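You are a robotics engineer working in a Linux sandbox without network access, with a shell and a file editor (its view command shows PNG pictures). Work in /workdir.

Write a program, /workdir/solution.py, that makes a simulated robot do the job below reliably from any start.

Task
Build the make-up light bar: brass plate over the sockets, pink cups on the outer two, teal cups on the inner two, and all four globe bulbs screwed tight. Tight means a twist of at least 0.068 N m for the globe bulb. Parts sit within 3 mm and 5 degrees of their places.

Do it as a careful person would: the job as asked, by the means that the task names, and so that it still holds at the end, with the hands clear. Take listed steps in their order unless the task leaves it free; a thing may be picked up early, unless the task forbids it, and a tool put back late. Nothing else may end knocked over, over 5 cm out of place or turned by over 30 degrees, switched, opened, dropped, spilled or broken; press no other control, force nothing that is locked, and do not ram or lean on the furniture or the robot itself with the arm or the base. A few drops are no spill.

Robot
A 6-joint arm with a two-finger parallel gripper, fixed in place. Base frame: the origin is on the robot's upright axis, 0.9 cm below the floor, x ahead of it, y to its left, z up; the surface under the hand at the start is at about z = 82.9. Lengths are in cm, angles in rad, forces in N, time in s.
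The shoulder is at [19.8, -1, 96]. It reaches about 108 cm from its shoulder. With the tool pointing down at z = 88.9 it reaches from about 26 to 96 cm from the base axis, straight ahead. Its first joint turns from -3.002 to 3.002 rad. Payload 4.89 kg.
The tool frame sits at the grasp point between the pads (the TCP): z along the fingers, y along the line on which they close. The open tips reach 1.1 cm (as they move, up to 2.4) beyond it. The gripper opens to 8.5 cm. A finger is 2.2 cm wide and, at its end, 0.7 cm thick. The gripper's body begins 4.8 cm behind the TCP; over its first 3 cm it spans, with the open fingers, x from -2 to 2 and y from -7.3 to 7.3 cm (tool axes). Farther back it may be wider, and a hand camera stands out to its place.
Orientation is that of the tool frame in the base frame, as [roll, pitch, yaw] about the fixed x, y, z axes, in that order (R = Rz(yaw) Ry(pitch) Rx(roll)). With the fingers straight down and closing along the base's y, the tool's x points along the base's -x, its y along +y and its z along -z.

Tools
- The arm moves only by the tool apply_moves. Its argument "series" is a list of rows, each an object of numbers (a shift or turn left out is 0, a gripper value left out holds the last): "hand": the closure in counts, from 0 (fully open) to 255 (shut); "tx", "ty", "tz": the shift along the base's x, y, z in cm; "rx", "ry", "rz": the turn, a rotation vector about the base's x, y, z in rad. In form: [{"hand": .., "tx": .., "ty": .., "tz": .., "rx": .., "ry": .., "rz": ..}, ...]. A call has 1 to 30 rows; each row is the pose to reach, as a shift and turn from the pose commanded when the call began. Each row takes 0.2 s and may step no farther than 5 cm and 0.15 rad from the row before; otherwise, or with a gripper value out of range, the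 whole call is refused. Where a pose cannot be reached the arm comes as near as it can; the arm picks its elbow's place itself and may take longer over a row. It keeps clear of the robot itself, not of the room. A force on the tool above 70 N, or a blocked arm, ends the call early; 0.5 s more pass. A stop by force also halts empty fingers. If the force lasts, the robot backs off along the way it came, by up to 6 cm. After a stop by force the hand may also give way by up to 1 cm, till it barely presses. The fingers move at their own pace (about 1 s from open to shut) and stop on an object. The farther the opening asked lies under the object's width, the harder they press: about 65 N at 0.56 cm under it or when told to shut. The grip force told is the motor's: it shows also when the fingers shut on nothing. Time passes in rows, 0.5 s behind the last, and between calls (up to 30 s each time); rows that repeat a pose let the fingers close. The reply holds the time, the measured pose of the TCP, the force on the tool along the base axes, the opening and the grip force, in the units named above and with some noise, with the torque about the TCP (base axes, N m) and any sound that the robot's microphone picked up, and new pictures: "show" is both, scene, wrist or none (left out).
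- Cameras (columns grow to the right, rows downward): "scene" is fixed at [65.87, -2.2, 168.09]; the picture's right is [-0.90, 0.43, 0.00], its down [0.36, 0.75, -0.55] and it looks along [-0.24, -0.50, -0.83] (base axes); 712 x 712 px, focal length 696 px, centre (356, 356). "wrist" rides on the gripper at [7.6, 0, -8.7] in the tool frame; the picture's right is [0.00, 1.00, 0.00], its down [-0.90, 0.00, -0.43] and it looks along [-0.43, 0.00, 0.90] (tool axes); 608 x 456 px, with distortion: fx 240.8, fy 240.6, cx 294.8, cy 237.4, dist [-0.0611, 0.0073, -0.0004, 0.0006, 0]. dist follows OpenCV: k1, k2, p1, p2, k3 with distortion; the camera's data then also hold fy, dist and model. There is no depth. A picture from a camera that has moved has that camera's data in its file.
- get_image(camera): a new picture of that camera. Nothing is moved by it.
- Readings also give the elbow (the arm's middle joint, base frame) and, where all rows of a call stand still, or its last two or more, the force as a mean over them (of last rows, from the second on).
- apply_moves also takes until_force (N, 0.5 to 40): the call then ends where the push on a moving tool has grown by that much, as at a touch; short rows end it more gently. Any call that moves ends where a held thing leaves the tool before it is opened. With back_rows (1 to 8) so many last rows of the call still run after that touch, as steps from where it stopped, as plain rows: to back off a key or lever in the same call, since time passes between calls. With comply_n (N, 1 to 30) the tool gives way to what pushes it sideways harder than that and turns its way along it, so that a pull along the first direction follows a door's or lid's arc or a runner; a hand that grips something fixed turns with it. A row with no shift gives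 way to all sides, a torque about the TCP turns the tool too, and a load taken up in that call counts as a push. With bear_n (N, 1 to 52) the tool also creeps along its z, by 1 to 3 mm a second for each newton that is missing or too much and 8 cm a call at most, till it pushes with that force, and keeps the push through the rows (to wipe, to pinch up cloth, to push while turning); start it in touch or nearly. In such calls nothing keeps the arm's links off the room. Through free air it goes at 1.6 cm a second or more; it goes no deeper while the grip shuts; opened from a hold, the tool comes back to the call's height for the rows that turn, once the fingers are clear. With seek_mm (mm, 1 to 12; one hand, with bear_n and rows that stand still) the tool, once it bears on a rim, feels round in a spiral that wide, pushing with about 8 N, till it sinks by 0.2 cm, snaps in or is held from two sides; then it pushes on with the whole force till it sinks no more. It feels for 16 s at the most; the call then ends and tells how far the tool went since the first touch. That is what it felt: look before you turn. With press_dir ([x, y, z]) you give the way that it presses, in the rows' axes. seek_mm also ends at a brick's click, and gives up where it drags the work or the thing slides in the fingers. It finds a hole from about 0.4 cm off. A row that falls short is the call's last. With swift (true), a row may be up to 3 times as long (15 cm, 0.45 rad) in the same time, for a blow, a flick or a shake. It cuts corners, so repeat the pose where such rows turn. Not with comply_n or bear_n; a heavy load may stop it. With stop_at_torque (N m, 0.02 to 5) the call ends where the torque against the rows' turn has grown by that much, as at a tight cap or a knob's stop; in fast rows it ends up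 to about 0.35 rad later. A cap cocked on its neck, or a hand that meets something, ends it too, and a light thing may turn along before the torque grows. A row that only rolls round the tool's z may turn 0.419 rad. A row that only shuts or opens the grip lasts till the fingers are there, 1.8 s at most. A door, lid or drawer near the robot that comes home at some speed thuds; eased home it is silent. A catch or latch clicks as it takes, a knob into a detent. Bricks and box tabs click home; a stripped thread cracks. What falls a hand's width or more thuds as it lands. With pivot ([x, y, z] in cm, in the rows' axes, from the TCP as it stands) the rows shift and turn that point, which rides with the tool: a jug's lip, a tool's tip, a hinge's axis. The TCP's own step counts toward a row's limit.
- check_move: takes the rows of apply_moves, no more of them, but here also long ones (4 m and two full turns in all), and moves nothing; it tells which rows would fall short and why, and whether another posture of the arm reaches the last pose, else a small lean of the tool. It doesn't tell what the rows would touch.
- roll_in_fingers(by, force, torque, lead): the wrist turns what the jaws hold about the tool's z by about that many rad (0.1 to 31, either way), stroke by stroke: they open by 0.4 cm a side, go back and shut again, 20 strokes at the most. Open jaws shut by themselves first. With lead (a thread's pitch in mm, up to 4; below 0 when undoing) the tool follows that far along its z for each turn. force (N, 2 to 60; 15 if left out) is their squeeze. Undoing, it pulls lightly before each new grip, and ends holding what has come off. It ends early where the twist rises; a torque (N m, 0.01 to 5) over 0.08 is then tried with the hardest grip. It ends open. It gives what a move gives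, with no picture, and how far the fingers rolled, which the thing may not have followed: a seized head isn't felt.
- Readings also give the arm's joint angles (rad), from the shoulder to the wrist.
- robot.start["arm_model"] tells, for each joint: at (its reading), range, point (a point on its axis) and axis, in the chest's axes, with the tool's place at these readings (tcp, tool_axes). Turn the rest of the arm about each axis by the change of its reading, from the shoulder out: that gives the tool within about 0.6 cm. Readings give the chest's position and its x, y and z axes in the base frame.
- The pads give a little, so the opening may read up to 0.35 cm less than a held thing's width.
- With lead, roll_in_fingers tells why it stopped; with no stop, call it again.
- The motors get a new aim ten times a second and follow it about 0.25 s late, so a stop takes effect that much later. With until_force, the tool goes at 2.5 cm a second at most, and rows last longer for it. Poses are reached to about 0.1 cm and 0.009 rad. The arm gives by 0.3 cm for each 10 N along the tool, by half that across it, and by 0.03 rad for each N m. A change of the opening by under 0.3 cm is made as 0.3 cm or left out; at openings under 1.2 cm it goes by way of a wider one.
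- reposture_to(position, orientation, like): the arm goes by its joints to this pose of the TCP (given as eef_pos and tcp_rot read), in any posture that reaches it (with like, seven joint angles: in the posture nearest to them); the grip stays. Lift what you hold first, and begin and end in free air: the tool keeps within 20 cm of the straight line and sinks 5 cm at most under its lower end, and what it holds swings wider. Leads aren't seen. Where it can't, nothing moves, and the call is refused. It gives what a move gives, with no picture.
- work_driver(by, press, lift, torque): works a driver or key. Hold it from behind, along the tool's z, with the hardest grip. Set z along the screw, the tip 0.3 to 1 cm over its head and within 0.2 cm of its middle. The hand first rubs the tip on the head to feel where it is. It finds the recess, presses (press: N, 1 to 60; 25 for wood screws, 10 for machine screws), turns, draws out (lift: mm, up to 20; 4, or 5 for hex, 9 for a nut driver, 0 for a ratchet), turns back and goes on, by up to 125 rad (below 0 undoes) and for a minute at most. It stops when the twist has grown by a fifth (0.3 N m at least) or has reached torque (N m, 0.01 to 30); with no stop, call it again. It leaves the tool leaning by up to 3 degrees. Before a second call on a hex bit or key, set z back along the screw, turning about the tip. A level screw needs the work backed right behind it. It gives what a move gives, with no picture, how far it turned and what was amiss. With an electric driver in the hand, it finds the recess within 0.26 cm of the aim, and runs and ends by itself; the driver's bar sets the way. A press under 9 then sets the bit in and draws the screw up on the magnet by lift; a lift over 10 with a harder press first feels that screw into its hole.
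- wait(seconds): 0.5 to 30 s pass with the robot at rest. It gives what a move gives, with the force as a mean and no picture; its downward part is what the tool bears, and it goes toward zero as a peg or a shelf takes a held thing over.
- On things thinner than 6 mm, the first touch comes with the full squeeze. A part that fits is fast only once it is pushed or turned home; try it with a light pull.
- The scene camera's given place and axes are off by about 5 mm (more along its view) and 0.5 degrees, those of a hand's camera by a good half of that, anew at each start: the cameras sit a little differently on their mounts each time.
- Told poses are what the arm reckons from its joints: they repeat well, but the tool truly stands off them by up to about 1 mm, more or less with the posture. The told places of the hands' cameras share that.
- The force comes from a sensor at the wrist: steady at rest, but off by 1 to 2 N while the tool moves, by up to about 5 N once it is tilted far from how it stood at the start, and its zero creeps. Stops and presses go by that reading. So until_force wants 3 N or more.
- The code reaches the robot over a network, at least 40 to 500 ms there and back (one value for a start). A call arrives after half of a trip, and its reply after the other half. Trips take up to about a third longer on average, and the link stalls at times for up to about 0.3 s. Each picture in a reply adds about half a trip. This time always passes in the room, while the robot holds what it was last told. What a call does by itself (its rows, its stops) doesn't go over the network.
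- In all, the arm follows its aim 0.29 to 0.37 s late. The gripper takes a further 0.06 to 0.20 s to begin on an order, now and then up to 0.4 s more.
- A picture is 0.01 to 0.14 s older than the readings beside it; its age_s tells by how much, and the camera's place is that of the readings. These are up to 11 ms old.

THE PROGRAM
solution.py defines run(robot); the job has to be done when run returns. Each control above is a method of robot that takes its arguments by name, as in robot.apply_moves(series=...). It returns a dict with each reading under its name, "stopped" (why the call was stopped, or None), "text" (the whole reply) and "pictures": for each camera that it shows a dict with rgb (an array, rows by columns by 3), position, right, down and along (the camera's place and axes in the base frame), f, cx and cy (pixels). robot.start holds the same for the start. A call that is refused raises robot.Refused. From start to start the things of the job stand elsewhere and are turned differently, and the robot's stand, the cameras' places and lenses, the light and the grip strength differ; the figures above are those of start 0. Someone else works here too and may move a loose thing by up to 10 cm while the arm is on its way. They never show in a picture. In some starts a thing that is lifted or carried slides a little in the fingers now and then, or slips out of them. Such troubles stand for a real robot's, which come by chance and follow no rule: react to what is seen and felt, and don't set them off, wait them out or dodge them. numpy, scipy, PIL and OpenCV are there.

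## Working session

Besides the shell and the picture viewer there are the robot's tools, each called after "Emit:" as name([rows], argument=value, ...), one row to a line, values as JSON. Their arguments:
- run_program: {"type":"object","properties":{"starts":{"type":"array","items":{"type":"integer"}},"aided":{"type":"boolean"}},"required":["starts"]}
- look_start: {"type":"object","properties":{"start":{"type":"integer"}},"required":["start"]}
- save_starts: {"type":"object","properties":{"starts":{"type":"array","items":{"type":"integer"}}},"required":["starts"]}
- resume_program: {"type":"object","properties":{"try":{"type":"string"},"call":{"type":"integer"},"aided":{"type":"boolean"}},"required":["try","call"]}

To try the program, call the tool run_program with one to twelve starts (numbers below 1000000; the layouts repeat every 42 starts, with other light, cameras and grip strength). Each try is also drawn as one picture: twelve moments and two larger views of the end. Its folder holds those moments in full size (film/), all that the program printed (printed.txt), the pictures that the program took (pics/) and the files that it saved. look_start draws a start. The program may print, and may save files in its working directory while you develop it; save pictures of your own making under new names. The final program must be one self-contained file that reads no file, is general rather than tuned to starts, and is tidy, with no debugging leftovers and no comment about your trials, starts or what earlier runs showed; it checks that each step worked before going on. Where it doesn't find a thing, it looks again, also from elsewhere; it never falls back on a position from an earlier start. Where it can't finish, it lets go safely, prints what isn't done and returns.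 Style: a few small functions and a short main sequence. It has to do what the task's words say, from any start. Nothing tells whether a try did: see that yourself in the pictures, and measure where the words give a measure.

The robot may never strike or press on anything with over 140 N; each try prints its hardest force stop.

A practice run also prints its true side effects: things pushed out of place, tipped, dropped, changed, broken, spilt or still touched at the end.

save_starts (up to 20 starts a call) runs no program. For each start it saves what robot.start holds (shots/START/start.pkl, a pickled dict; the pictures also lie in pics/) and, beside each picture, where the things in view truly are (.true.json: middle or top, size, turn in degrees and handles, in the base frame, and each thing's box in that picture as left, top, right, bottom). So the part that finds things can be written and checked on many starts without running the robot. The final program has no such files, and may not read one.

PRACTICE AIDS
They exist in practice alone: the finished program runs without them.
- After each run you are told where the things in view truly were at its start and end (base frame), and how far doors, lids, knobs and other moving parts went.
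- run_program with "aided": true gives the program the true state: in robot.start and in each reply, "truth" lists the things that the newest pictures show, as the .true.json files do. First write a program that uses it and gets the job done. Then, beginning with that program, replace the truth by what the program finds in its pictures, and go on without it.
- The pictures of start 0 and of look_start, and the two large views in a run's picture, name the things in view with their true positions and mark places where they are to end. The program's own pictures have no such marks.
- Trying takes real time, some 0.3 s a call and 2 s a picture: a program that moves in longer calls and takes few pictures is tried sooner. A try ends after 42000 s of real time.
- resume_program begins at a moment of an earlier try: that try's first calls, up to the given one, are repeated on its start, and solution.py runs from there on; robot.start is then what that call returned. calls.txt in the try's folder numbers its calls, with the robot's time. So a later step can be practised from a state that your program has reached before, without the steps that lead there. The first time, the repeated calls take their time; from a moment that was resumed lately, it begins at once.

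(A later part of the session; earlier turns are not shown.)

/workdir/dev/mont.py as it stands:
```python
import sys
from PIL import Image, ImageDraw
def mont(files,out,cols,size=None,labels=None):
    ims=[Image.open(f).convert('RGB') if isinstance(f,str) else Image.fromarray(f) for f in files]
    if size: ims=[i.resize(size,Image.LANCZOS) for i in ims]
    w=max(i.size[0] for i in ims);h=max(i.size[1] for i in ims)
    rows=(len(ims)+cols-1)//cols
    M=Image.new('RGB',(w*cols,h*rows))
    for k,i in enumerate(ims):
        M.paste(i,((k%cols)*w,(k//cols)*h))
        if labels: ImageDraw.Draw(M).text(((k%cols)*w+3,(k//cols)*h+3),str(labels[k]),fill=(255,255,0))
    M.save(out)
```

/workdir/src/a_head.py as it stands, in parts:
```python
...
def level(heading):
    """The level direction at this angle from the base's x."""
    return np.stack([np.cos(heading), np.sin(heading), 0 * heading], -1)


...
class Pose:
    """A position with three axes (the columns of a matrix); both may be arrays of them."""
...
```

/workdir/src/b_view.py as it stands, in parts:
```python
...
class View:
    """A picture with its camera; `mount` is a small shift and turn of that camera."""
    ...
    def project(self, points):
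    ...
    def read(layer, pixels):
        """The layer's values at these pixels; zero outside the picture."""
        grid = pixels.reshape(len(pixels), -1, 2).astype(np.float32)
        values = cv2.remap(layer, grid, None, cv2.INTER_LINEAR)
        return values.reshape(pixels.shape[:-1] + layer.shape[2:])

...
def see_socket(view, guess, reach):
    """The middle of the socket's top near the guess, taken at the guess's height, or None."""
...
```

Emit:
run_program(starts=[2,3,4,5,6,8], aided=true)

```text
start 2: the program ran to its end; ended at 471 s after 272 calls; force stops 0; side effects: none; picture: runs/015_start2/film.png
truly, at the start (base frame, cm): brass cover plate middle [21.4, -66.1, 84.6], turned 167.0 degrees; fluted socket cup middle [59.0, -59.1, 83.6], turned -138.0 degrees; fluted socket cup middle [54.3, -70.2, 84.8], turned 167.0 degrees; fluted socket cup middle [51.4, -83.0, 84.8], turned 167.0 degrees; fluted socket cup middle [52.8, -76.6, 84.8], turned 167.0 degrees; globe bulb middle [28.3, -77.1, 88.2], turned 167.0 degrees; globe bulb middle [20.5, -75.3, 88.2], turned 167.0 degrees; globe bulb middle [12.7, -73.6, 88.2], turned 167.0 degrees; globe bulb middle [4.9, -71.8, 88.2], turned 167.0 degrees; light bar base middle [23.4, -57.3, 86.1], turned 167.0 degrees; light bar work board middle [30.8, -68.2, 84.3], turned 167.0 degrees
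truly, at the end (base frame, cm): brass cover plate middle [23.2, -57.4, 85.6], turned 167.0 degrees; fluted socket cup middle [10.8, -54.6, 87.3], turned -138.0 degrees; fluted socket cup middle [19.1, -56.4, 87.3], turned 167.0 degrees; fluted socket cup middle [27.4, -58.3, 87.3], turned 167.0 degrees; fluted socket cup middle [35.7, -60.1, 87.3], turned 169.0 degrees; globe bulb middle [35.8, -60.2, 91.4], turned 167.0 degrees; globe bulb middle [27.5, -58.3, 91.4], turned 167.0 degrees; globe bulb middle [19.2, -56.4, 90.6], turned 167.0 degrees; globe bulb middle [10.9, -54.5, 91.4], turned 167.0 degrees; light bar base middle [23.3, -57.4, 86.1], turned 167.0 degrees; light bar work board middle [30.8, -68.2, 84.3], turned 167.0 degrees; nail lamp button middle [11.4, -90.5, 93.5], slid to -0.0 (shut 0.0, open 0.3); wax heat dial middle [39.9, -84.9, 86.6], turned to 0.0 degrees (shut 0.0, open 140.0); nail lamp middle [17.2, -89.8, 87.9], turned 167.0 degrees; curling wand switch middle [-7.5, -58.5, 87.1], turned to -0.0 degrees (shut 0.0, open 50.0); wax warmer middle [37.9, -93.4, 86.4], turned 167.0 degrees
truly, parts that move: nail lamp button slides from 0 (shut) to 3 (open) mm: -0 at the start, -0 to -0 on the way, -0 at the end; wax heat dial turns from 0 (shut) to 140 (open) degrees: 0 at the start, 0 to 0 on the way, 0 at the end; curling wand switch turns from 0 (shut) to 50 (open) degrees: -0 at the start, -0 to -0 on the way, -0 at the end; wide middle drawer slides from 0 (shut) to 240 (open) mm: 27.6 at the start, 27.6 to 27.6 on the way, 27.6 at the end; hair dryer switch turns from 0 (shut) to 50 (open) degrees: -0 at the start, -0 to -0 on the way, -0 at the end; roller heater switch turns from 0 (shut) to 50 (open) degrees: -0 at the start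, -0 to -0 on the way, -0 at the end; roller heater lid turns from 0 (shut) to 95 (open) degrees: -0 at the start, -0 to -0 on the way, -0 at the end; sprung minus contact slides from 0 (shut) to 4 (open) mm: -0 at the start, -0 to -0 on the way, -0 at the end

start 3: the program ran to its end; ended at 155 s after 91 calls; force stops 0; side effects: bar cup3 is still touched; picture: runs/015_start3/film.png
truly, at the start (base frame, cm): brass cover plate middle [29.9, -62.9, 83.7], turned 179.0 degrees; fluted socket cup middle [67.7, -45.9, 82.8], turned 147.0 degrees; fluted socket cup middle [63.0, -60.4, 84.0], turned 179.0 degrees; fluted socket cup middle [62.7, -73.6, 84.0], turned 179.0 degrees; fluted socket cup middle [62.9, -67.0, 84.0], turned 179.0 degrees; globe bulb middle [38.9, -72.3, 87.3], turned 179.0 degrees; globe bulb middle [30.9, -72.1, 87.3], turned 179.0 degrees; globe bulb middle [22.9, -71.9, 87.3], turned 179.0 degrees; globe bulb middle [14.9, -71.7, 87.3], turned 179.0 degrees
truly, at the end (base frame, cm): brass cover plate middle [30.1, -53.9, 84.7], turned 179.0 degrees; fluted socket cup middle [17.4, -53.7, 86.5], turned 147.0 degrees; fluted socket cup middle [63.0, -60.4, 84.0], turned 179.0 degrees; fluted socket cup middle [62.7, -73.6, 84.0], turned 179.0 degrees; fluted socket cup middle [42.8, -54.1, 86.5], turned 178.0 degrees; globe bulb middle [38.9, -72.3, 87.3], turned 179.0 degrees; globe bulb middle [30.9, -72.1, 87.3], turned 179.0 degrees; globe bulb middle [22.9, -71.9, 87.3], turned 179.0 degrees; globe bulb middle [14.9, -71.7, 87.3], turned 179.0 degrees; light bar work board middle [39.6, -63.1, 83.5], turned 179.0 degrees; light bar base middle [30.1, -53.9, 85.3], turned 179.0 degrees; wax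 heat dial middle [51.8, -77.6, 85.8], turned to 0.0 degrees (shut 0.0, open 140.0); wax warmer middle [51.6, -86.4, 85.5], turned 179.0 degrees; roller heater switch middle [66.7, -80.7, 84.6], turned to -0.0 degrees (shut 0.0, open 50.0); hair dryer middle [76.0, -69.0, 85.4], turned 179.0 degrees; nail lamp middle [30.6, -86.9, 87.0], turned 179.0 degrees
truly, parts that move: nail lamp button slides from 0 (shut) to 3 (open) mm: -0 at the start, -0 to -0 on the way, -0 at the end; wax heat dial turns from 0 (shut) to 140 (open) degrees: 0 at the start, 0 to 0 on the way, 0 at the end; curling wand switch turns from 0 (shut) to 50 (open) degrees: -0 at the start, -0 to -0 on the way, -0 at the end; hair dryer switch turns from 0 (shut) to 50 (open) degrees: -0 at the start, -0 to -0 on the way, -0 at the end; roller heater switch turns from 0 (shut) to 50 (open) degrees: -0 at the start, -0 to -0 on the way, -0 at the end; roller heater lid turns from 0 (shut) to 95 (open) degrees: -0 at the start, -0 to -0 on the way, -0 at the end
^^^^^^^^^^^^^
  File "solution.py", line 470, in over_socket
    seat(arm, part, held, Pose(top + height * UP, axes), clearance)
    ~~~~^^^^^^^^^^^^^^^^^^^^^^^^^^^^^^^^^^^^^^^^^^^^^^^^^^^^^^^^^^^
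  File "solution.py", line 453, in seat
    raise Trouble("not seated")
<run_path>.Trouble: not seated

start 4: the program ran to its end; ended at 3 s after 6 calls; force stops 0; side effects: none; picture: runs/015_start4/film.png
truly, at the start (base frame, cm): brass cover plate middle [16.4, -66.4, 83.0], turned 174.0 degrees; fluted socket cup middle [57.0, -59.3, 82.0], turned -35.0 degrees; fluted socket cup middle [49.5, -66.6, 83.2], turned 174.0 degrees; fluted socket cup middle [48.1, -79.8, 83.2], turned 174.0 degrees; fluted socket cup middle [48.8, -73.2, 83.2], turned 174.0 degrees; globe bulb middle [24.5, -76.5, 86.6], turned 174.0 degrees; globe bulb middle [16.6, -75.6, 86.6], turned 174.0 degrees; globe bulb middle [8.6, -74.8, 86.6], turned 174.0 degrees; globe bulb middle [0.7, -73.9, 86.6], turned 174.0 degrees; lavender oil bottle pump middle [-32.8, -71.5, 96.7], slid to -0.0 (shut 0.0, open 1.4); oil diffuser lid middle [-32.8, -85.6, 91.8], turned to -0.0 degrees (shut 0.0, open 100.0); oil diffuser plug middle [-28.2, -99.0, 107.0], turned 174.0 degrees; lavender oil bottle middle [-32.8, -72.1, 87.7], turned 174.0 degrees; battery charger plug middle [-14.8, -100.5, 107.0], turned 174.0 degrees; diffuser button middle [-32.0, -78.5, 83.1], slid to -0.0 (shut 0.0, open 0.3); curling wand switch middle [-13.1, -62.2, 85.5], turned to -0.0 degrees (shut 0.0, open 50.0)
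truly, at the end (base frame, cm): brass cover plate middle [16.4, -66.4, 83.0], turned 174.0 degrees; fluted socket cup middle [57.0, -59.3, 82.0], turned -35.0 degrees; fluted socket cup middle [49.5, -66.6, 83.2], turned 174.0 degrees; fluted socket cup middle [48.1, -79.8, 83.2], turned 174.0 degrees; fluted socket cup middle [48.8, -73.2, 83.2], turned 174.0 degrees; globe bulb middle [24.5, -76.5, 86.6], turned 174.0 degrees; globe bulb middle [16.6, -75.6, 86.6], turned 174.0 degrees; globe bulb middle [8.6, -74.8, 86.6], turned 174.0 degrees; globe bulb middle [0.7, -73.9, 86.6], turned 174.0 degrees; lavender oil bottle pump middle [-32.8, -71.5, 96.7], slid to -0.0 (shut 0.0, open 1.4); oil diffuser lid middle [-32.8, -85.6, 91.8], turned to -0.0 degrees (shut 0.0, open 100.0); oil diffuser plug middle [-28.2, -99.0, 107.0], turned 174.0 degrees; lavender oil bottle middle [-32.8, -72.1, 87.7], turned 174.0 degrees; battery charger plug middle [-14.8, -100.5, 107.0], turned 174.0 degrees; diffuser button middle [-32.0, -78.5, 83.1], slid to -0.0 (shut 0.0, open 0.3); curling wand switch middle [-13.1, -62.2, 85.5], turned to -0.0 degrees (shut 0.0, open 50.0)
truly, parts that move: lavender oil bottle pump slides from 0 (shut) to 14 (open) mm: -0 at the start, -0 to -0 on the way, -0 at the end; oil diffuser lid turns from 0 (shut) to 100 (open) degrees: -0 at the start, -0 to -0 on the way, -0 at the end; diffuser button slides from 0 (shut) to 3 (open) mm: -0 at the start, -0 to -0 on the way, -0 at the end; curling wand switch turns from 0 (shut) to 50 (open) degrees: -0 at the start, -0 to -0 on the way, -0 at the end
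ts
    view = arm.look(arm.stand_off(board.point([-9, 3, 0]), (3, 0, 24), heading + np.pi / 2))
                    ~~~~~~~~~~~~~^^^^^^^^^^^^^^^^^^^^^^^^^^^^^^^^^^^^^^^^^^^^^^^^^^^^^^^^^^
  File "solution.py", line 325, in stand_off
    raise Trouble("out of reach")
<run_path>.Trouble: out of reach

start 5: the program ran to its end; ended at 471 s after 265 calls; force stops 0; side effects: none; picture: runs/015_start5/film.png
truly, at the start (base frame, cm): brass cover plate middle [28.9, -65.0, 83.0], turned -176.0 degrees; fluted socket cup middle [71.0, -52.5, 82.0], turned -2.0 degrees; fluted socket cup middle [61.6, -59.6, 83.2], turned -176.0 degrees; fluted socket cup middle [62.5, -72.8, 83.2], turned -176.0 degrees; fluted socket cup middle [62.0, -66.2, 83.2], turned -176.0 degrees; globe bulb middle [38.7, -73.6, 86.6], turned -176.0 degrees; globe bulb middle [30.7, -74.1, 86.6], turned -176.0 degrees; globe bulb middle [22.7, -74.6, 86.6], turned -176.0 degrees; globe bulb middle [14.7, -75.1, 86.6], turned -176.0 degrees; curling wand switch middle [-0.9, -65.9, 85.5], turned to -0.0 degrees (shut 0.0, open 50.0); curling wand middle [-10.9, -67.0, 82.9], turned -176.0 degrees; rechargeable cell middle [-0.4, -76.4, 81.9], turned -156.0 degrees; lavender oil bottle pump middle [-18.6, -78.4, 96.7], slid to -0.0 (shut 0.0, open 1.4); light bar base middle [28.3, -56.0, 84.5], turned -176.0 degrees; lavender oil bottle middle [-18.6, -79.1, 87.7], turned -176.0 degrees; sprung minus contact middle [-0.4, -88.9, 83.4], slid to -0.0 (shut 0.0, open 0.4)
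truly, at the end (base frame, cm): brass cover plate middle [28.2, -55.9, 84.0], turned -176.0 degrees; fluted socket cup middle [15.6, -56.7, 85.7], turned -2.0 degrees; fluted socket cup middle [24.0, -56.2, 85.7], turned -177.0 degrees; fluted socket cup middle [32.5, -55.8, 85.7], turned -176.0 degrees; fluted socket cup middle [41.0, -55.0, 85.7], turned -176.0 degrees; globe bulb middle [41.0, -55.2, 89.8], turned -176.0 degrees; globe bulb middle [32.5, -55.7, 89.8], turned -173.0 degrees; globe bulb middle [24.0, -56.3, 89.0], turned -176.0 degrees; globe bulb middle [15.5, -56.8, 89.8], turned -174.0 degrees; light bar base middle [28.3, -56.0, 84.5], turned -176.0 degrees; light bar work board middle [38.6, -64.4, 82.7], turned -176.0 degrees; nail lamp button middle [26.3, -91.2, 91.9], slid to -0.0 (shut 0.0, open 0.3); wax heat dial middle [52.0, -77.8, 85.0], turned to 0.0 degrees (shut 0.0, open 140.0); nail lamp middle [31.6, -88.9, 86.3], turned -176.0 degrees; curling wand switch middle [-0.9, -65.9, 85.5], turned to -0.0 degrees (shut 0.0, open 50.0); wax warmer middle [52.5, -86.5, 84.8], turned -176.0 degrees
truly, parts that move: curling wand switch turns from 0 (shut) to 50 (open) degrees: -0 at the start, -0 to -0 on the way, -0 at the end; lavender oil bottle pump slides from 0 (shut) to 14 (open) mm: -0 at the start, -0 to -0 on the way, -0 at the end; sprung minus contact slides from 0 (shut) to 4 (open) mm: -0 at the start, -0 to -0 on the way, -0 at the end; nail lamp button slides from 0 (shut) to 3 (open) mm: -0 at the start, -0 to -0 on the way, -0 at the end; wax heat dial turns from 0 (shut) to 140 (open) degrees: 0 at the start, 0 to 0 on the way, 0 at the end; roller drawer slides from 0 (shut) to 240 (open) mm: 0 at the start, 0 to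 0 on the way, 0 at the end; wide middle drawer slides from 0 (shut) to 240 (open) mm: 0 at the start, 0 to 0 on the way, 0 at the end; hair dryer switch turns from 0 (shut) to 50 (open) degrees: -0 at the start, -0 to -0 on the way, -0 at the end

start 6: the program ran to its end; ended at 417 s after 264 calls; force stops 0; side effects: none; picture: runs/015_start6/film.png
truly, at the start (base frame, cm): brass cover plate middle [42.0, -54.1, 83.7], turned -168.0 degrees; fluted socket cup middle [73.0, -28.0, 82.7], turned 58.0 degrees; fluted socket cup middle [73.5, -43.7, 83.9], turned -168.0 degrees; fluted socket cup middle [76.4, -56.6, 83.9], turned -168.0 degrees; fluted socket cup middle [74.9, -50.2, 83.9], turned -168.0 degrees; globe bulb middle [53.0, -61.1, 87.3], turned -168.0 degrees; globe bulb middle [45.2, -62.8, 87.3], turned -168.0 degrees; globe bulb middle [37.3, -64.6, 87.3], turned -168.0 degrees; globe bulb middle [29.5, -66.3, 87.3], turned -168.0 degrees; light bar base middle [40.0, -45.3, 85.2], turned -168.0 degrees; light bar work board middle [51.5, -52.0, 83.4], turned -168.0 degrees
truly, at the end (base frame, cm): brass cover plate middle [40.0, -45.2, 84.7], turned -168.0 degrees; fluted socket cup middle [27.5, -48.0, 86.4], turned 58.0 degrees; fluted socket cup middle [35.8, -46.2, 86.4], turned -167.0 degrees; fluted socket cup middle [44.2, -44.3, 86.4], turned -168.0 degrees; fluted socket cup middle [52.5, -42.4, 86.4], turned -167.0 degrees; globe bulb middle [52.4, -42.5, 90.5], turned -168.0 degrees; globe bulb middle [44.1, -44.4, 90.5], turned -167.0 degrees; globe bulb middle [35.8, -46.2, 89.7], turned -158.0 degrees; globe bulb middle [27.5, -48.0, 90.5], turned -167.0 degrees; light bar base middle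 [40.0, -45.3, 85.2], turned -167.0 degrees; light bar work board middle [51.5, -52.0, 83.4], turned -168.0 degrees; nail lamp button middle [43.4, -80.4, 92.6], slid to -0.0 (shut 0.0, open 0.3); wax heat dial middle [66.7, -63.2, 85.7], turned to 0.0 degrees (shut 0.0, open 140.0); nail lamp middle [48.4, -77.3, 87.0], turned -168.0 degrees; curling wand switch middle [12.7, -59.6, 86.2], turned to -0.0 degrees (shut 0.0, open 50.0); wax warmer middle [68.6, -71.8, 85.5], turned -168.0 degrees
truly, parts that move: nail lamp button slides from 0 (shut) to 3 (open) mm: -0 at the start, -0 to -0 on the way, -0 at the end; wax heat dial turns from 0 (shut) to 140 (open) degrees: 0 at the start, 0 to 0 on the way, 0 at the end; curling wand switch turns from 0 (shut) to 50 (open) degrees: -0 at the start, -0 to -0 on the way, -0 at the end; hair dryer switch turns from 0 (shut) to 50 (open) degrees: -0 at the start, -0 to -0 on the way, -0 at the end; roller heater switch turns from 0 (shut) to 50 (open) degrees: -0 at the start, -0 to -0 on the way, -0 at the end; roller heater lid turns from 0 (shut) to 95 (open) degrees: -0 at the start, -0 to -0 on the way, -0 at the end; sprung minus contact slides from 0 (shut) to 4 (open) mm: -0 at the start, -0 to -0 on the way, -0 at the end

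start 8: the program ran to its end; ended at 457 s after 270 calls; force stops 0; side effects: none; picture: runs/015_start8/film.png
truly, at the start (base frame, cm): brass cover plate middle [20.7, -68.3, 84.2], turned 175.0 degrees; fluted socket cup middle [56.4, -58.1, 84.1], turned -118.0 degrees; fluted socket cup middle [53.9, -67.9, 84.5], turned 175.0 degrees; fluted socket cup middle [52.7, -81.1, 84.5], turned 175.0 degrees; fluted socket cup middle [53.3, -74.5, 84.5], turned 175.0 degrees; globe bulb middle [29.1, -78.3, 87.8], turned 175.0 degrees; globe bulb middle [21.1, -77.6, 87.8], turned 175.0 degrees; globe bulb middle [13.1, -76.9, 87.8], turned 175.0 degrees; globe bulb middle [5.2, -76.2, 87.8], turned 175.0 degrees; light bar base middle [21.5, -59.3, 85.8], turned 175.0 degrees
truly, at the end (base frame, cm): brass cover plate middle [21.4, -59.3, 85.2], turned 175.0 degrees; fluted socket cup middle [8.8, -58.3, 87.0], turned -116.0 degrees; fluted socket cup middle [17.2, -58.9, 87.0], turned 175.0 degrees; fluted socket cup middle [25.7, -59.7, 87.0], turned 175.0 degrees; fluted socket cup middle [34.2, -60.5, 87.0], turned 174.0 degrees; globe bulb middle [34.2, -60.4, 91.0], turned 175.0 degrees; globe bulb middle [25.7, -59.7, 91.0], turned 175.0 degrees; globe bulb middle [17.2, -58.9, 90.3], turned 175.0 degrees; globe bulb middle [8.8, -58.2, 91.0], turned 175.0 degrees; light bar base middle [21.5, -59.3, 85.8], turned 175.0 degrees; light bar work board middle [30.4, -69.1, 84.0], turned 175.0 degrees; nail lamp button middle [14.2, -93.8, 93.2], slid to -0.0 (shut 0.0, open 0.3); wax heat dial middle [41.6, -84.4, 86.3], turned to 0.0 degrees (shut 0.0, open 140.0); nail lamp middle [19.8, -92.3, 87.5], turned 175.0 degrees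; curling wand switch middle [-8.9, -64.7, 86.7], turned to -0.0 degrees (shut 0.0, open 50.0); wax warmer middle [40.8, -93.2, 86.0], turned 175.0 degrees
truly, parts that move: nail lamp button slides from 0 (shut) to 3 (open) mm: -0 at the start, -0 to -0 on the way, -0 at the end; wax heat dial turns from 0 (shut) to 140 (open) degrees: 0 at the start, 0 to 0 on the way, 0 at the end; curling wand switch turns from 0 (shut) to 50 (open) degrees: -0 at the start, -0 to -0 on the way, -0 at the end; roller heater switch turns from 0 (shut) to 50 (open) degrees: -0 at the start, -0 to -0 on the way, -0 at the end; hair dryer switch turns from 0 (shut) to 50 (open) degrees: -0 at the start, -0 to -0 on the way, -0 at the end; roller heater lid turns from 0 (shut) to 95 (open) degrees: -0 at the start, -0 to -0 on the way, -0 at the end; sprung minus contact slides from 0 (shut) to 4 (open) mm: -0 at the start, -0 to -0 on the way, -0 at the end
```

```bash
cd /workdir; grep -h calib runs/015*/notes.txt | cut -c1-150; cut -c1-170 runs/015_start2/notes.txt | sed 's/array//; s/  */ /g' | tail -n +2 | head -110
```

```text
18 31.2 calib 25 [ -0.337  -0.107  -0.005   0.002  -0.004   0.003  23.363 -57.337  88.255  -0.221   8.279] 0.14321135580539704 0.4776763558387756
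18 29.9 calib 25 [ -0.056   0.145   0.108   0.001  -0.002   0.002  30.182 -53.881  87.43   -0.021   8.447] 0.10250523694551493 0.46331784725189207
    bar, sockets = calibrate(arm, find_sockets(arm))
18 30.6 calib 24 [ -0.199   0.18    0.042   0.001  -0.004   0.01   28.322 -55.958  86.638   0.074   8.324] 0.11519622355699538 0.7250365734100341
18 27.0 calib 25 [  0.384  -0.251   0.216  -0.003  -0.005   0.004  40.063 -45.278  87.416   0.218   8.48 ] 0.10658264011144637 0.6268920421600341
18 29.7 calib 25 [  0.125  -0.082  -0.145   0.004   0.001  -0.001  21.541 -59.22   87.947  -0.086   8.444] 0.1180135059694217 0.4783630013465881
25 42.2 inspect plate q 1.51 tilt 0.2 err (([ 0.08, -0.02, -0.66]), 0)
30 50.7 grip plate 5.6 46.8 slant 0.0029508784914721647 [-2.844 0.042 1.112] [-0.3, 0.8, 4.3]
32 52.2 hand shut d=[-0.01 0.01 -0.06] r=[ 0.015 -0.001 -0.002] plate q 0.91 tilt 0.7 err (([ 0.09, 0.04, -0.61]), 0)
35 55.7 hand lifted d=[-0.06 0.01 0.04] r=[-0.004 -0. -0.002] plate q 0.79 tilt 0.5 err (([ 0.2 , -0.05, -0.7 ]), 0)
39 60.8 hand hover d=[-0.05 0.02 0.05] r=[ 0.02 -0.002 -0.001] plate q 0.78 tilt 1.2 err (([ 0.22, -0.04, -0.7 ]), 0)
41 65.2 seat plate [ 0.004 -0.034 -0.381] [0.0, 0.7, -1.9] [-0.07, 0.03, 0.01]
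53 80.5 inspect cup q 1.26 tilt 3.6 err (([ 0.07, -0.02, -0.39]), 0)
57 86.7 touched on the way down [0.4, 0.5, 0.8] [ 0.007 -0.02 0.273]
58 88.8 grip cup 3.4 37.1 slant 0.0 [0.043 0.05 1.923] [-0.1, 0.1, 4.4]
60 90.3 hand shut d=[0.01 0.01 0.03] r=[ 0.005 -0.028 -0.005] cup q 1.11 tilt 1.7 err (([ 0.04, -0.05, -0.52]), 0)
63 93.8 hand lifted d=[ 0.05 0.02 -0.09] r=[ 0.002 -0.018 -0.02 ] cup q 0.97 tilt 1.1 err (([-0.02, -0.04, -0.33]), 0)
65 97.7 hand carried d=[ 0.1 -0.02 -0.08] r=[ 0.003 -0.012 0.019] cup q 1.29 tilt 0.7 err (([-0.03, 0.01, -0.34]), 0)
65 97.7 socket [-0.313 0.044 0. ]
68 100.9 hand hover d=[ 0.11 -0.01 -0.07] r=[ 0.003 -0.015 -0.02 ] cup q 1.14 tilt 0.9 err (([ 0.01, -0.01, -0.36]), 0)
70 105.2 seat cup [-0.013 -0.004 -0.307] [0.0, 0.5, 2.9] [0.03, 0.06, -0.01]
84 121.0 inspect cup q 1.31 tilt 3.0 err (([ 0.13, -0.17, -0.45]), 0)
90 129.3 grip cup 3.28 31.4 slant 0.19999999999999946 [0.049 0.036 1.611] [-0.8, 1.0, 0.6]
92 130.8 hand shut d=[ 0.02 -0. 0.01] r=[ 0.009 -0.031 0.02 ] cup q 1.16 tilt 1.8 err (([ 0.09, -0.18, -0.56]), 0)
95 134.4 hand lifted d=[-0.18 0.02 -0.02] r=[ 0.017 0.163 -0.015] cup q 0.71 tilt 9.5 err (([ 0.2 , -0.31, -0.48]), 0)
97 137.0 hand carried d=[ 0.31 -0.02 -0.13] r=[-0.019 -0.18 0.02 ] cup q 1.29 tilt 10.4 err (([ 0.03, 0.06, -0.37]), 9)
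97 137.0 socket [ 0.315 -0.111 0. ]
100 140.4 hand hover d=[-0.09 0.02 0.13] r=[-0.005 -0.014 0.02 ] cup q 1.22 tilt 1.0 err (([ 0.16, -0.15, -0.49]), 1)
102 144.8 seat cup [ 0.015 -0.056 -0.299] [0.5, 0.2, 1.6] [-0.26, -0.11, -0.02]
115 159.2 inspect cup q 1.19 tilt 2.3 err (([ 0.05, -0.04, -0.4 ]), 0)
120 167.2 grip cup 3.32 29.6 slant 0.0 [-0.015 -0.001 1.452] [-0.4, 0.6, 0.4]
122 168.8 hand shut d=[ 0.15 0.01 -0.07] r=[ 0.02 -0.007 -0.019] cup q 1.11 tilt 1.2 err (([-0.03, 0.09, -0.34]), 0)
125 172.4 hand lifted d=[ 0.05 -0.02 0.04] r=[-0.014 -0.034 0.019] cup q 1.0 tilt 2.1 err (([ 0.05, -0.11, -0.5 ]), 0)
127 175.8 hand carried d=[ 0.08 -0. -0.01] r=[-0.014 -0.024 0.019] cup q 1.21 tilt 1.6 err (([ 0.05, 0.01, -0.47]), 0)
127 175.8 socket [-0.12 -0.007 0. ]
130 179.3 hand hover d=[ 0.09 -0.01 0.03] r=[-0.002 -0.036 0.006] cup q 1.1 tilt 2.1 err (([ 0. , -0.01, -0.43]), 0)
132 183.7 seat cup [-0.046 -0.064 -0.307] [-0.1, 0.6, 2.8] [0.03, 0.0, -0.01]
147 199.8 inspect cup q 1.13 tilt 2.2 err (([ 0.1 , -0.28, -0.52]), 0)
153 208.3 grip cup 3.32 35.4 slant 0.19999999999999946 [0.125 0.023 1.644] [-1.2, 0.0, 3.0]
155 209.8 hand shut d=[ 0.16 0. -0.22] r=[-0.007 0.001 0.007] cup q 1.17 tilt 0.5 err (([ 0.08, -0. , -0.33]), 0)
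158 213.2 hand lifted d=[ 0.1 -0. -0.16] r=[-0.003 -0.004 0.02 ] cup q 1.16 tilt 0.4 err (([ 0.1 , -0.07, -0.46]), 0)
160 216.5 hand carried d=[0. 0.02 0.06] r=[ 0.001 -0.025 0.02 ] cup q 1.22 tilt 1.4 err (([ 0.12, -0.13, -0.51]), 0)
160 216.5 socket [ 0.096 -0.055 0. ]
163 219.9 hand hover d=[-0.05 0.03 0.1 ] r=[-0. -0.028 0.02 ] cup q 1.25 tilt 1.7 err (([ 0.12, -0.18, -0.54]), 0)
165 224.1 seat cup [-0.011 -0.086 -0.251] [-0.8, 0.5, 2.1] [-0.1, -0.17, 0.01]
176 238.2 inspect bulb q 1.41 tilt 0.0 err (([-0.02, -0.16, -0.63]), 0)
181 246.2 grip bulb 4.96 23.1 slant 0.0 [0.044 0.012 0.552] [-0.2, -0.2, 0.5]
183 247.7 hand shut d=[-0. 0.03 -0.03] r=[-0. 0. 0.] bulb q 1.24 tilt 0.0 err (([ 0. , -0.17, -0.61]), 0)
186 251.0 hand lifted d=[-0.02 0.02 0.02] r=[-0. 0. 0.] bulb q 1.17 tilt 0.0 err (([ 0. , -0.21, -0.68]), 0)
188 253.4 hand carried d=[-0.11 0.02 0.2 ] r=[-0. 0. 0.] bulb q 1.18 tilt 0.0 err (([-0.02, -0.24, -0.79]), 0)
188 253.4 socket [-0.116 0.026 0. ]
191 256.7 hand hover d=[ 0.14 -0.02 -0.24] r=[-0. -0. -0.] bulb q 1.11 tilt 0.0 err (([ 0. , -0.14, -0.57]), 0)
193 260.3 seat bulb [ 0.036 -0.079 -0.366] [-0.3, -1.6, -0.7] [0.02, -0.03, -0.01]
197 265.4 placed bulb q 1.44 tilt 0.0 err (([-0.08, -0.23, -0.7 ]), 0)
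205 274.0 inspect bulb q 1.47 tilt 0.0 err (([-0.04, -0.15, -0.64]), 0)
210 281.8 grip bulb 4.96 12.7 slant 0.0 [0.025 0.022 0.552] [-0.4, 0.2, 1.1]
212 283.3 hand shut d=[ 0. 0. -0.05] r=[ 0. 0. -0.] bulb q 1.26 tilt 0.0 err (([-0.05, -0.13, -0.59]), 0)
215 286.7 hand lifted d=[ 0.02 0.02 -0.05] r=[-0. 0. -0.] bulb q 1.18 tilt 0.1 err (([-0.02, -0.2 , -0.59]), 0)
217 289.2 hand carried d=[-0.08 0.04 0.2 ] r=[-0. 0. -0.] bulb q 1.13 tilt 0.1 err (([ 0.01, -0.32, -0.9 ]), 0)
217 289.2 socket [-0.058 0.037 0. ]
220 292.5 hand hover d=[ 0.11 -0.01 -0.25] r=[ 0. 0. -0.] bulb q 1.16 tilt 0.1 err (([-0.04, -0.12, -0.61]), 0)
222 296.4 seat bulb [-0.025 -0.131 -0.392] [0.4, -2.0, -0.2] [-0.03, -0.07, -0.01]
227 309.0 twist 4.05 False [0.02, -0.05, -0.01] [2.2, 1.8, 3.1]
232 322.5 twist 8.1 False [-0.03, -0.02, 0.0] [2.9, 0.9, -0.2]
237 335.6 twist 12.15 False [0.03, -0.04, -0.01] [2.0, -0.2, 3.0]
242 349.3 twist 16.2 False [-0.06, -0.01, -0.01] [-0.1, 0.2, 0.2]
247 360.4 twist 17.6 False [0.01, -0.05, 0.0] [-0.3, 0.4, 2.5]
248 367.8 twist 18.59 True [-0.06, -0.03, -0.03] [-0.3, 0.1, 0.1]
249 376.8 twist 18.74 False [0.03, -0.07, 0.06] [-0.6, -0.2, -0.4]
250 382.5 twist 18.85 True [-0.02, -0.04, 0.04] [-0.4, 0.1, 0.0]
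251 383.9 twist 18.85 True [0.01, -0.05, 0.05] [-0.5, 0.0, 0.0]
252 385.3 twist 18.85 True [0.02, -0.09, 0.04] [-0.8, -0.2, 0.2]
253 386.6 twist 18.85 True [-0.01, -0.09, 0.04] [-0.8, 0.0, 0.0]
254 387.9 twist 18.85 True [-0.02, -0.06, 0.04] [-0.6, 0.1, 0.0]
255 389.2 twist 18.85 True [-0.01, -0.05, 0.04] [-0.5, 0.1, -0.2]
256 390.5 twist 18.85 True [-0.01, -0.04, 0.05] [-0.4, 0.0, -0.2]
260 395.5 placed bulb q 1.46 tilt 0.0 err (([-0.02, -0.21, -0.58]), 0)
268 404.1 inspect bulb q 1.47 tilt 0.0 err (([-0.04, -0.19, -0.62]), 0)
273 412.1 grip bulb 4.96 13.6 slant 0.0 [-0.022 0.025 0.595] [-0.2, -0.1, 1.0]
275 413.6 hand shut d=[-0.04 0.01 0.01] r=[ 0. -0. -0.] bulb q 1.23 tilt 0.0 err (([-0.06, -0.23, -0.64]), 0)
278 416.9 hand lifted d=[-0.05 0.03 -0.01] r=[ 0. -0. -0.] bulb q 1.25 tilt 0.0 err (([-0.06, -0.23, -0.6 ]), 0)
280 419.3 hand carried d=[-0.02 -0. 0.01] r=[ 0. -0. -0.] bulb q 1.23 tilt 0.0 err (([ 0.01, -0.13, -0.63]), 0)
280 419.3 socket [-0.078 -0.032 0. ]
283 422.5 hand hover d=[-0. 0.05 -0.02] r=[-0. -0. -0.] bulb q 1.15 tilt 0.1 err (([-0.03, -0.22, -0.63]), 0)
285 426.3 seat bulb [ 0.043 0.01 -0.299] [-0.1, -0.4, -0.1] [0.03, 0.01, 0.0]
289 431.2 placed bulb q 1.45 tilt 0.0 err (([ 0.01, -0.16, -0.63]), 0)
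297 440.3 inspect bulb q 1.47 tilt 0.0 err (([-0.06, -0.17, -0.69]), 0)
302 448.1 grip bulb 4.96 24.5 slant 0.0 [ 0.003 -0.007 0.609] [0.1, 0.1, 0.2]
304 449.5 hand shut d=[-0.01 0.04 -0.09] r=[ 0. -0. -0.] bulb q 1.31 tilt 0.0 err (([-0.01, -0.19, -0.6 ]), 0)
307 452.9 hand lifted d=[-0.03 0.01 -0.06] r=[-0. 0. -0.] bulb q 1.2 tilt 0.1 err (([-0.06, -0.21, -0.62]), 0)
309 455.3 hand carried d=[-0.02 0.04 -0.08] r=[-0. -0. 0.] bulb q 1.29 tilt 0.2 err (([ 0.01, -0.2 , -0.59]), 0)
309 455.3 socket [-0.028 -0.047 0. ]
312 458.6 hand hover d=[ 0.02 0.01 -0.08] r=[-0. 0. -0.] bulb q 1.2 tilt 0.1 err (([ 0. , -0.2 , -0.63]), 0)
314 462.4 seat bulb [-0.019 -0.045 -0.284] [-1.0, -1.2, -0.2] [-0.02, 0.03, 0.0]
318 467.4 placed bulb q 1.38 tilt 0.0 err (([-0.09, -0.2 , -0.66]), 0)
```

```bash
cd /workdir/dev; cat > lib.py <<'E'
import pickle,glob,time,sys
exec(''.join(open(f'/workdir/src/{f}.py').read() for f in ('a_head','b_view','c_arm')))
from mont import mont
np.set_printoptions(precision=3,suppress=True,linewidth=200)
def load(run):
    L=pickle.load(open(glob.glob(f'/workdir/runs/{run}/log.pkl')[0],'rb'))
    return L
def pic(r,cam='wrist'):
    p=dict(r['pictures'][cam])
    if p['rgb'].ndim<3: p['rgb']=cv2.imdecode(p['rgb'],1)
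    return p
def toolof(r): return Pose(r['eef_pos'],Rotation.from_euler('xyz',r['tcp_rot']).as_matrix())
def shots(L): return [i for i,l in enumerate(L) if i and 'wrist' in (l[2].get('pictures') or {})]
def truths(r,name): return [t for t in r.get('truth',[]) if name in t['name']]
E
cat > t6.py <<'E'
from lib import *
import os
for run in ['014_start1','015_start2','015_start3','015_start5','015_start6','015_start8']:
    L=load(run); I=shots(L)[:9]
    b=truths(L[I[1]][2],'bar base')[0]; c=np.array(b['centre']); c[2]=b['foot_top_z'][1]; a=np.radians(b['yaw']+180)
    row=c+np.outer(np.arange(4)-1.5,8.5*level(a))
    f=f'/tmp/s_{run}.pkl'
    if not os.path.exists(f):
        S=[]
        for n,i in enumerate(I):
            p=pic(L[i][2]); v=View(p)
            for k,g in enumerate(row):
                x,y=v.project(g)
                t=see_socket(v,g,1.5) if 30<x<578 and 25<y<270 else None
                if t is not None: S.append(({**p,'rgb':None},k,v.project(t).astype(float),n))
        pickle.dump(S,open(f,'wb'))
    S=pickle.load(open(f,'rb'))
    p0=S[0][0]; print(run,c,'f',p0['f'],p0['fy'],p0['cx'],p0['cy'],p0['dist'],[s[0]['age_s'] for s in S[::4]])
    def mis(p,pri):
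        T=p[6:9]+np.outer(np.arange(4)-1.5,p[10]*level(p[9]))
        o=[View({**q,'f':q['f']*(1+p[11]),'fy':q['fy']*(1+p[11]),'cx':q['cx']+100*p[12],'cy':q['cy']+100*p[13],'dist':q['dist']+[p[14],0,0,0,0]},p[:6]).project(T[k])-px for q,k,px,n in S]
        return np.r_[np.ravel(o)/.3,p[:3]/.3,p[3:6]/.006,(p[10]-8.5)/pri[0],p[11]/pri[1],p[12:14]/pri[2],p[14]/pri[3]]
    for pri in ((1,1e-4,1e-4,1e-4),(1,.1,1e-4,1e-4),(1e-3,.1,1e-4,1e-4),(1e-3,1e-4,1e-4,1e-4),(1,.1,.1,.1)):
        r=least_squares(mis,np.r_[np.zeros(6),c,a,8.5,0,0,0,0],args=(pri,),loss='soft_l1',jac=lambda p,pri:np.array([(mis(p+d,pri)-mis(p-d,pri))/2e-3 for d in 1e-3*np.eye(15)]).T)
        print('  ',r.x[:6],r.x[6:9]-c,r.x[10:],'rms',(r.fun[:len(S)*2].std()*.3).round(3))
E
python t6.py
```

```text
014_start1 [ 36.9 -50.1  87.5] f 240.8 240.6 294.8 237.4 [-0.061  0.007 -0.     0.001  0.   ] [0.028, 0.033, 0.037, 0.029, 0.047, 0.026, 0.02, 0.021]
   [ 0.112  0.255 -0.138 -0.003 -0.003  0.001] [-0.06  -0.002 -0.091] [ 8.476  0.    -0.    -0.    -0.   ] rms 0.162
   [ 0.112  0.259 -0.146 -0.003 -0.003  0.001] [-0.06  -0.003 -0.092] [ 8.473  0.001 -0.    -0.    -0.   ] rms 0.161
   [ 0.11   0.256 -0.205 -0.002 -0.003  0.001] [-0.059 -0.002 -0.094] [ 8.5  0.  -0.  -0.  -0. ] rms 0.164
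   [ 0.11   0.255 -0.199 -0.002 -0.003  0.   ] [-0.059 -0.002 -0.094] [ 8.5  0.  -0.  -0.  -0. ] rms 0.164
   [ 0.094  0.263 -0.16  -0.003 -0.003  0.001] [-0.06  -0.003 -0.092] [ 8.478  0.001 -0.004 -0.001 -0.   ] rms 0.159
015_start2 [ 23.4 -57.3  88.4] f 240.8 240.6 294.8 237.4 [-0.061  0.007 -0.     0.001  0.   ] [0.049, 0.05, 0.033, 0.047, 0.04, 0.021, 0.031, 0.033]
   [-0.345  0.036 -0.465 -0.    -0.004 -0.   ] [-0.037 -0.032 -0.146] [ 8.467 -0.    -0.     0.     0.   ] rms 0.241
   [-0.344  0.016 -0.405  0.001 -0.004 -0.   ] [-0.037 -0.029 -0.143] [ 8.468 -0.004 -0.    -0.     0.   ] rms 0.242
   [-0.344  0.005 -0.487  0.002 -0.004 -0.   ] [-0.036 -0.026 -0.143] [ 8.5   -0.004 -0.    -0.    -0.   ] rms 0.246
   [-0.344  0.025 -0.553  0.001 -0.003 -0.   ] [-0.036 -0.029 -0.146] [ 8.5 -0.  -0.  -0.   0. ] rms 0.246
   [-0.362  0.011 -0.427 -0.001 -0.003  0.   ] [-0.038 -0.03  -0.142] [ 8.471 -0.003 -0.004 -0.006  0.001] rms 0.238
015_start3 [ 30.2 -53.9  87.6] f 240.8 240.6 294.8 237.4 [-0.061  0.007 -0.     0.001  0.   ] [0.034, 0.02, 0.016, 0.023, 0.045, 0.036, 0.045, 0.046]
   [-0.055  0.111  0.077  0.003 -0.002  0.   ] [-0.018  0.019 -0.171] [ 8.459  0.    -0.    -0.    -0.   ] rms 0.192
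   [-0.059  0.119  0.05   0.002 -0.002  0.001] [-0.018  0.018 -0.172] [ 8.458  0.002 -0.     0.    -0.   ] rms 0.191
   [-0.054  0.103 -0.051  0.004 -0.002  0.   ] [-0.016  0.019 -0.177] [ 8.5    0.001 -0.    -0.    -0.   ] rms 0.201
   [-0.051  0.097 -0.029  0.004 -0.002  0.   ] [-0.017  0.019 -0.176] [ 8.5  0.  -0.  -0.  -0. ] rms 0.202
   [-0.108  0.149  0.017  0.003 -0.001  0.002] [-0.019  0.018 -0.17 ] [ 8.45   0.004 -0.009  0.005 -0.   ] rms 0.185
015_start5 [ 28.3 -56.   86.8] f 240.8 240.6 294.8 237.4 [-0.061  0.007 -0.     0.001  0.   ] [0.096, 0.102, 0.076, 0.096, 0.089, 0.086, 0.092, 0.098]
   [-0.188  0.162 -0.32   0.005 -0.001  0.003] [ 0.015  0.041 -0.166] [ 8.46  0.   -0.   -0.   -0.  ] rms 0.203
   [-0.189  0.165 -0.333  0.005 -0.001  0.003] [ 0.015  0.041 -0.167] [ 8.46   0.001 -0.    -0.    -0.   ] rms 0.203
   [-0.187  0.142 -0.445  0.007 -0.001  0.002] [ 0.015  0.043 -0.176] [ 8.5    0.001 -0.    -0.    -0.   ] rms 0.207
   [-0.185  0.136 -0.429  0.007 -0.001  0.002] [ 0.014  0.043 -0.175] [ 8.5  0.  -0.  -0.  -0. ] rms 0.208
   [-0.209  0.158 -0.318  0.003 -0.     0.003] [ 0.015  0.041 -0.165] [ 8.457  0.001 -0.005 -0.004 -0.   ] rms 0.199
015_start6 [ 40.  -45.3  87.5] f 240.8 240.6 294.8 237.4 [-0.061  0.007 -0.     0.001  0.   ] [0.031, 0.041, 0.038, 0.037, 0.029, 0.025, 0.033, 0.026]
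   [ 0.398 -0.279  0.243 -0.002 -0.005  0.004] [ 0.061  0.021 -0.08 ] [ 8.467 -0.    -0.     0.     0.   ] rms 0.151
   [ 0.398 -0.286  0.262 -0.001 -0.005  0.004] [ 0.06   0.023 -0.078] [ 8.474 -0.002 -0.     0.     0.   ] rms 0.148
   [ 0.395 -0.286  0.207 -0.001 -0.005  0.004] [ 0.062  0.025 -0.08 ] [ 8.5   -0.003 -0.     0.     0.   ] rms 0.152
   [ 0.395 -0.276  0.161 -0.001 -0.005  0.004] [ 0.063  0.023 -0.084] [ 8.5 -0.  -0.   0.   0. ] rms 0.157
   [ 0.372 -0.252  0.173 -0.001 -0.003  0.004] [ 0.059  0.022 -0.077] [ 8.472  0.001 -0.006  0.004  0.001] rms 0.145
015_start8 [ 21.5 -59.3  88.1] f 240.8 240.6 294.8 237.4 [-0.061  0.007 -0.     0.001  0.   ] [0.04, 0.016, 0.031, 0.042, 0.049, 0.043, 0.037, 0.02]
   [ 0.123 -0.038 -0.26   0.003  0.     0.001] [ 0.041  0.08  -0.161] [ 8.491  0.     0.    -0.    -0.   ] rms 0.184
   [ 0.123 -0.025 -0.301  0.002  0.     0.001] [ 0.042  0.077 -0.164] [ 8.489  0.003  0.    -0.     0.   ] rms 0.179
   [ 0.123 -0.029 -0.329  0.002  0.     0.001] [ 0.042  0.078 -0.165] [ 8.5    0.003  0.    -0.     0.   ] rms 0.18
   [ 0.123 -0.041 -0.284  0.003  0.     0.001] [ 0.041  0.08  -0.162] [ 8.5  0.   0.  -0.  -0. ] rms 0.184
   [ 0.141 -0.037 -0.286  0.001  0.     0.   ] [ 0.042  0.077 -0.164] [ 8.489  0.002  0.003 -0.003  0.001] rms 0.179
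```

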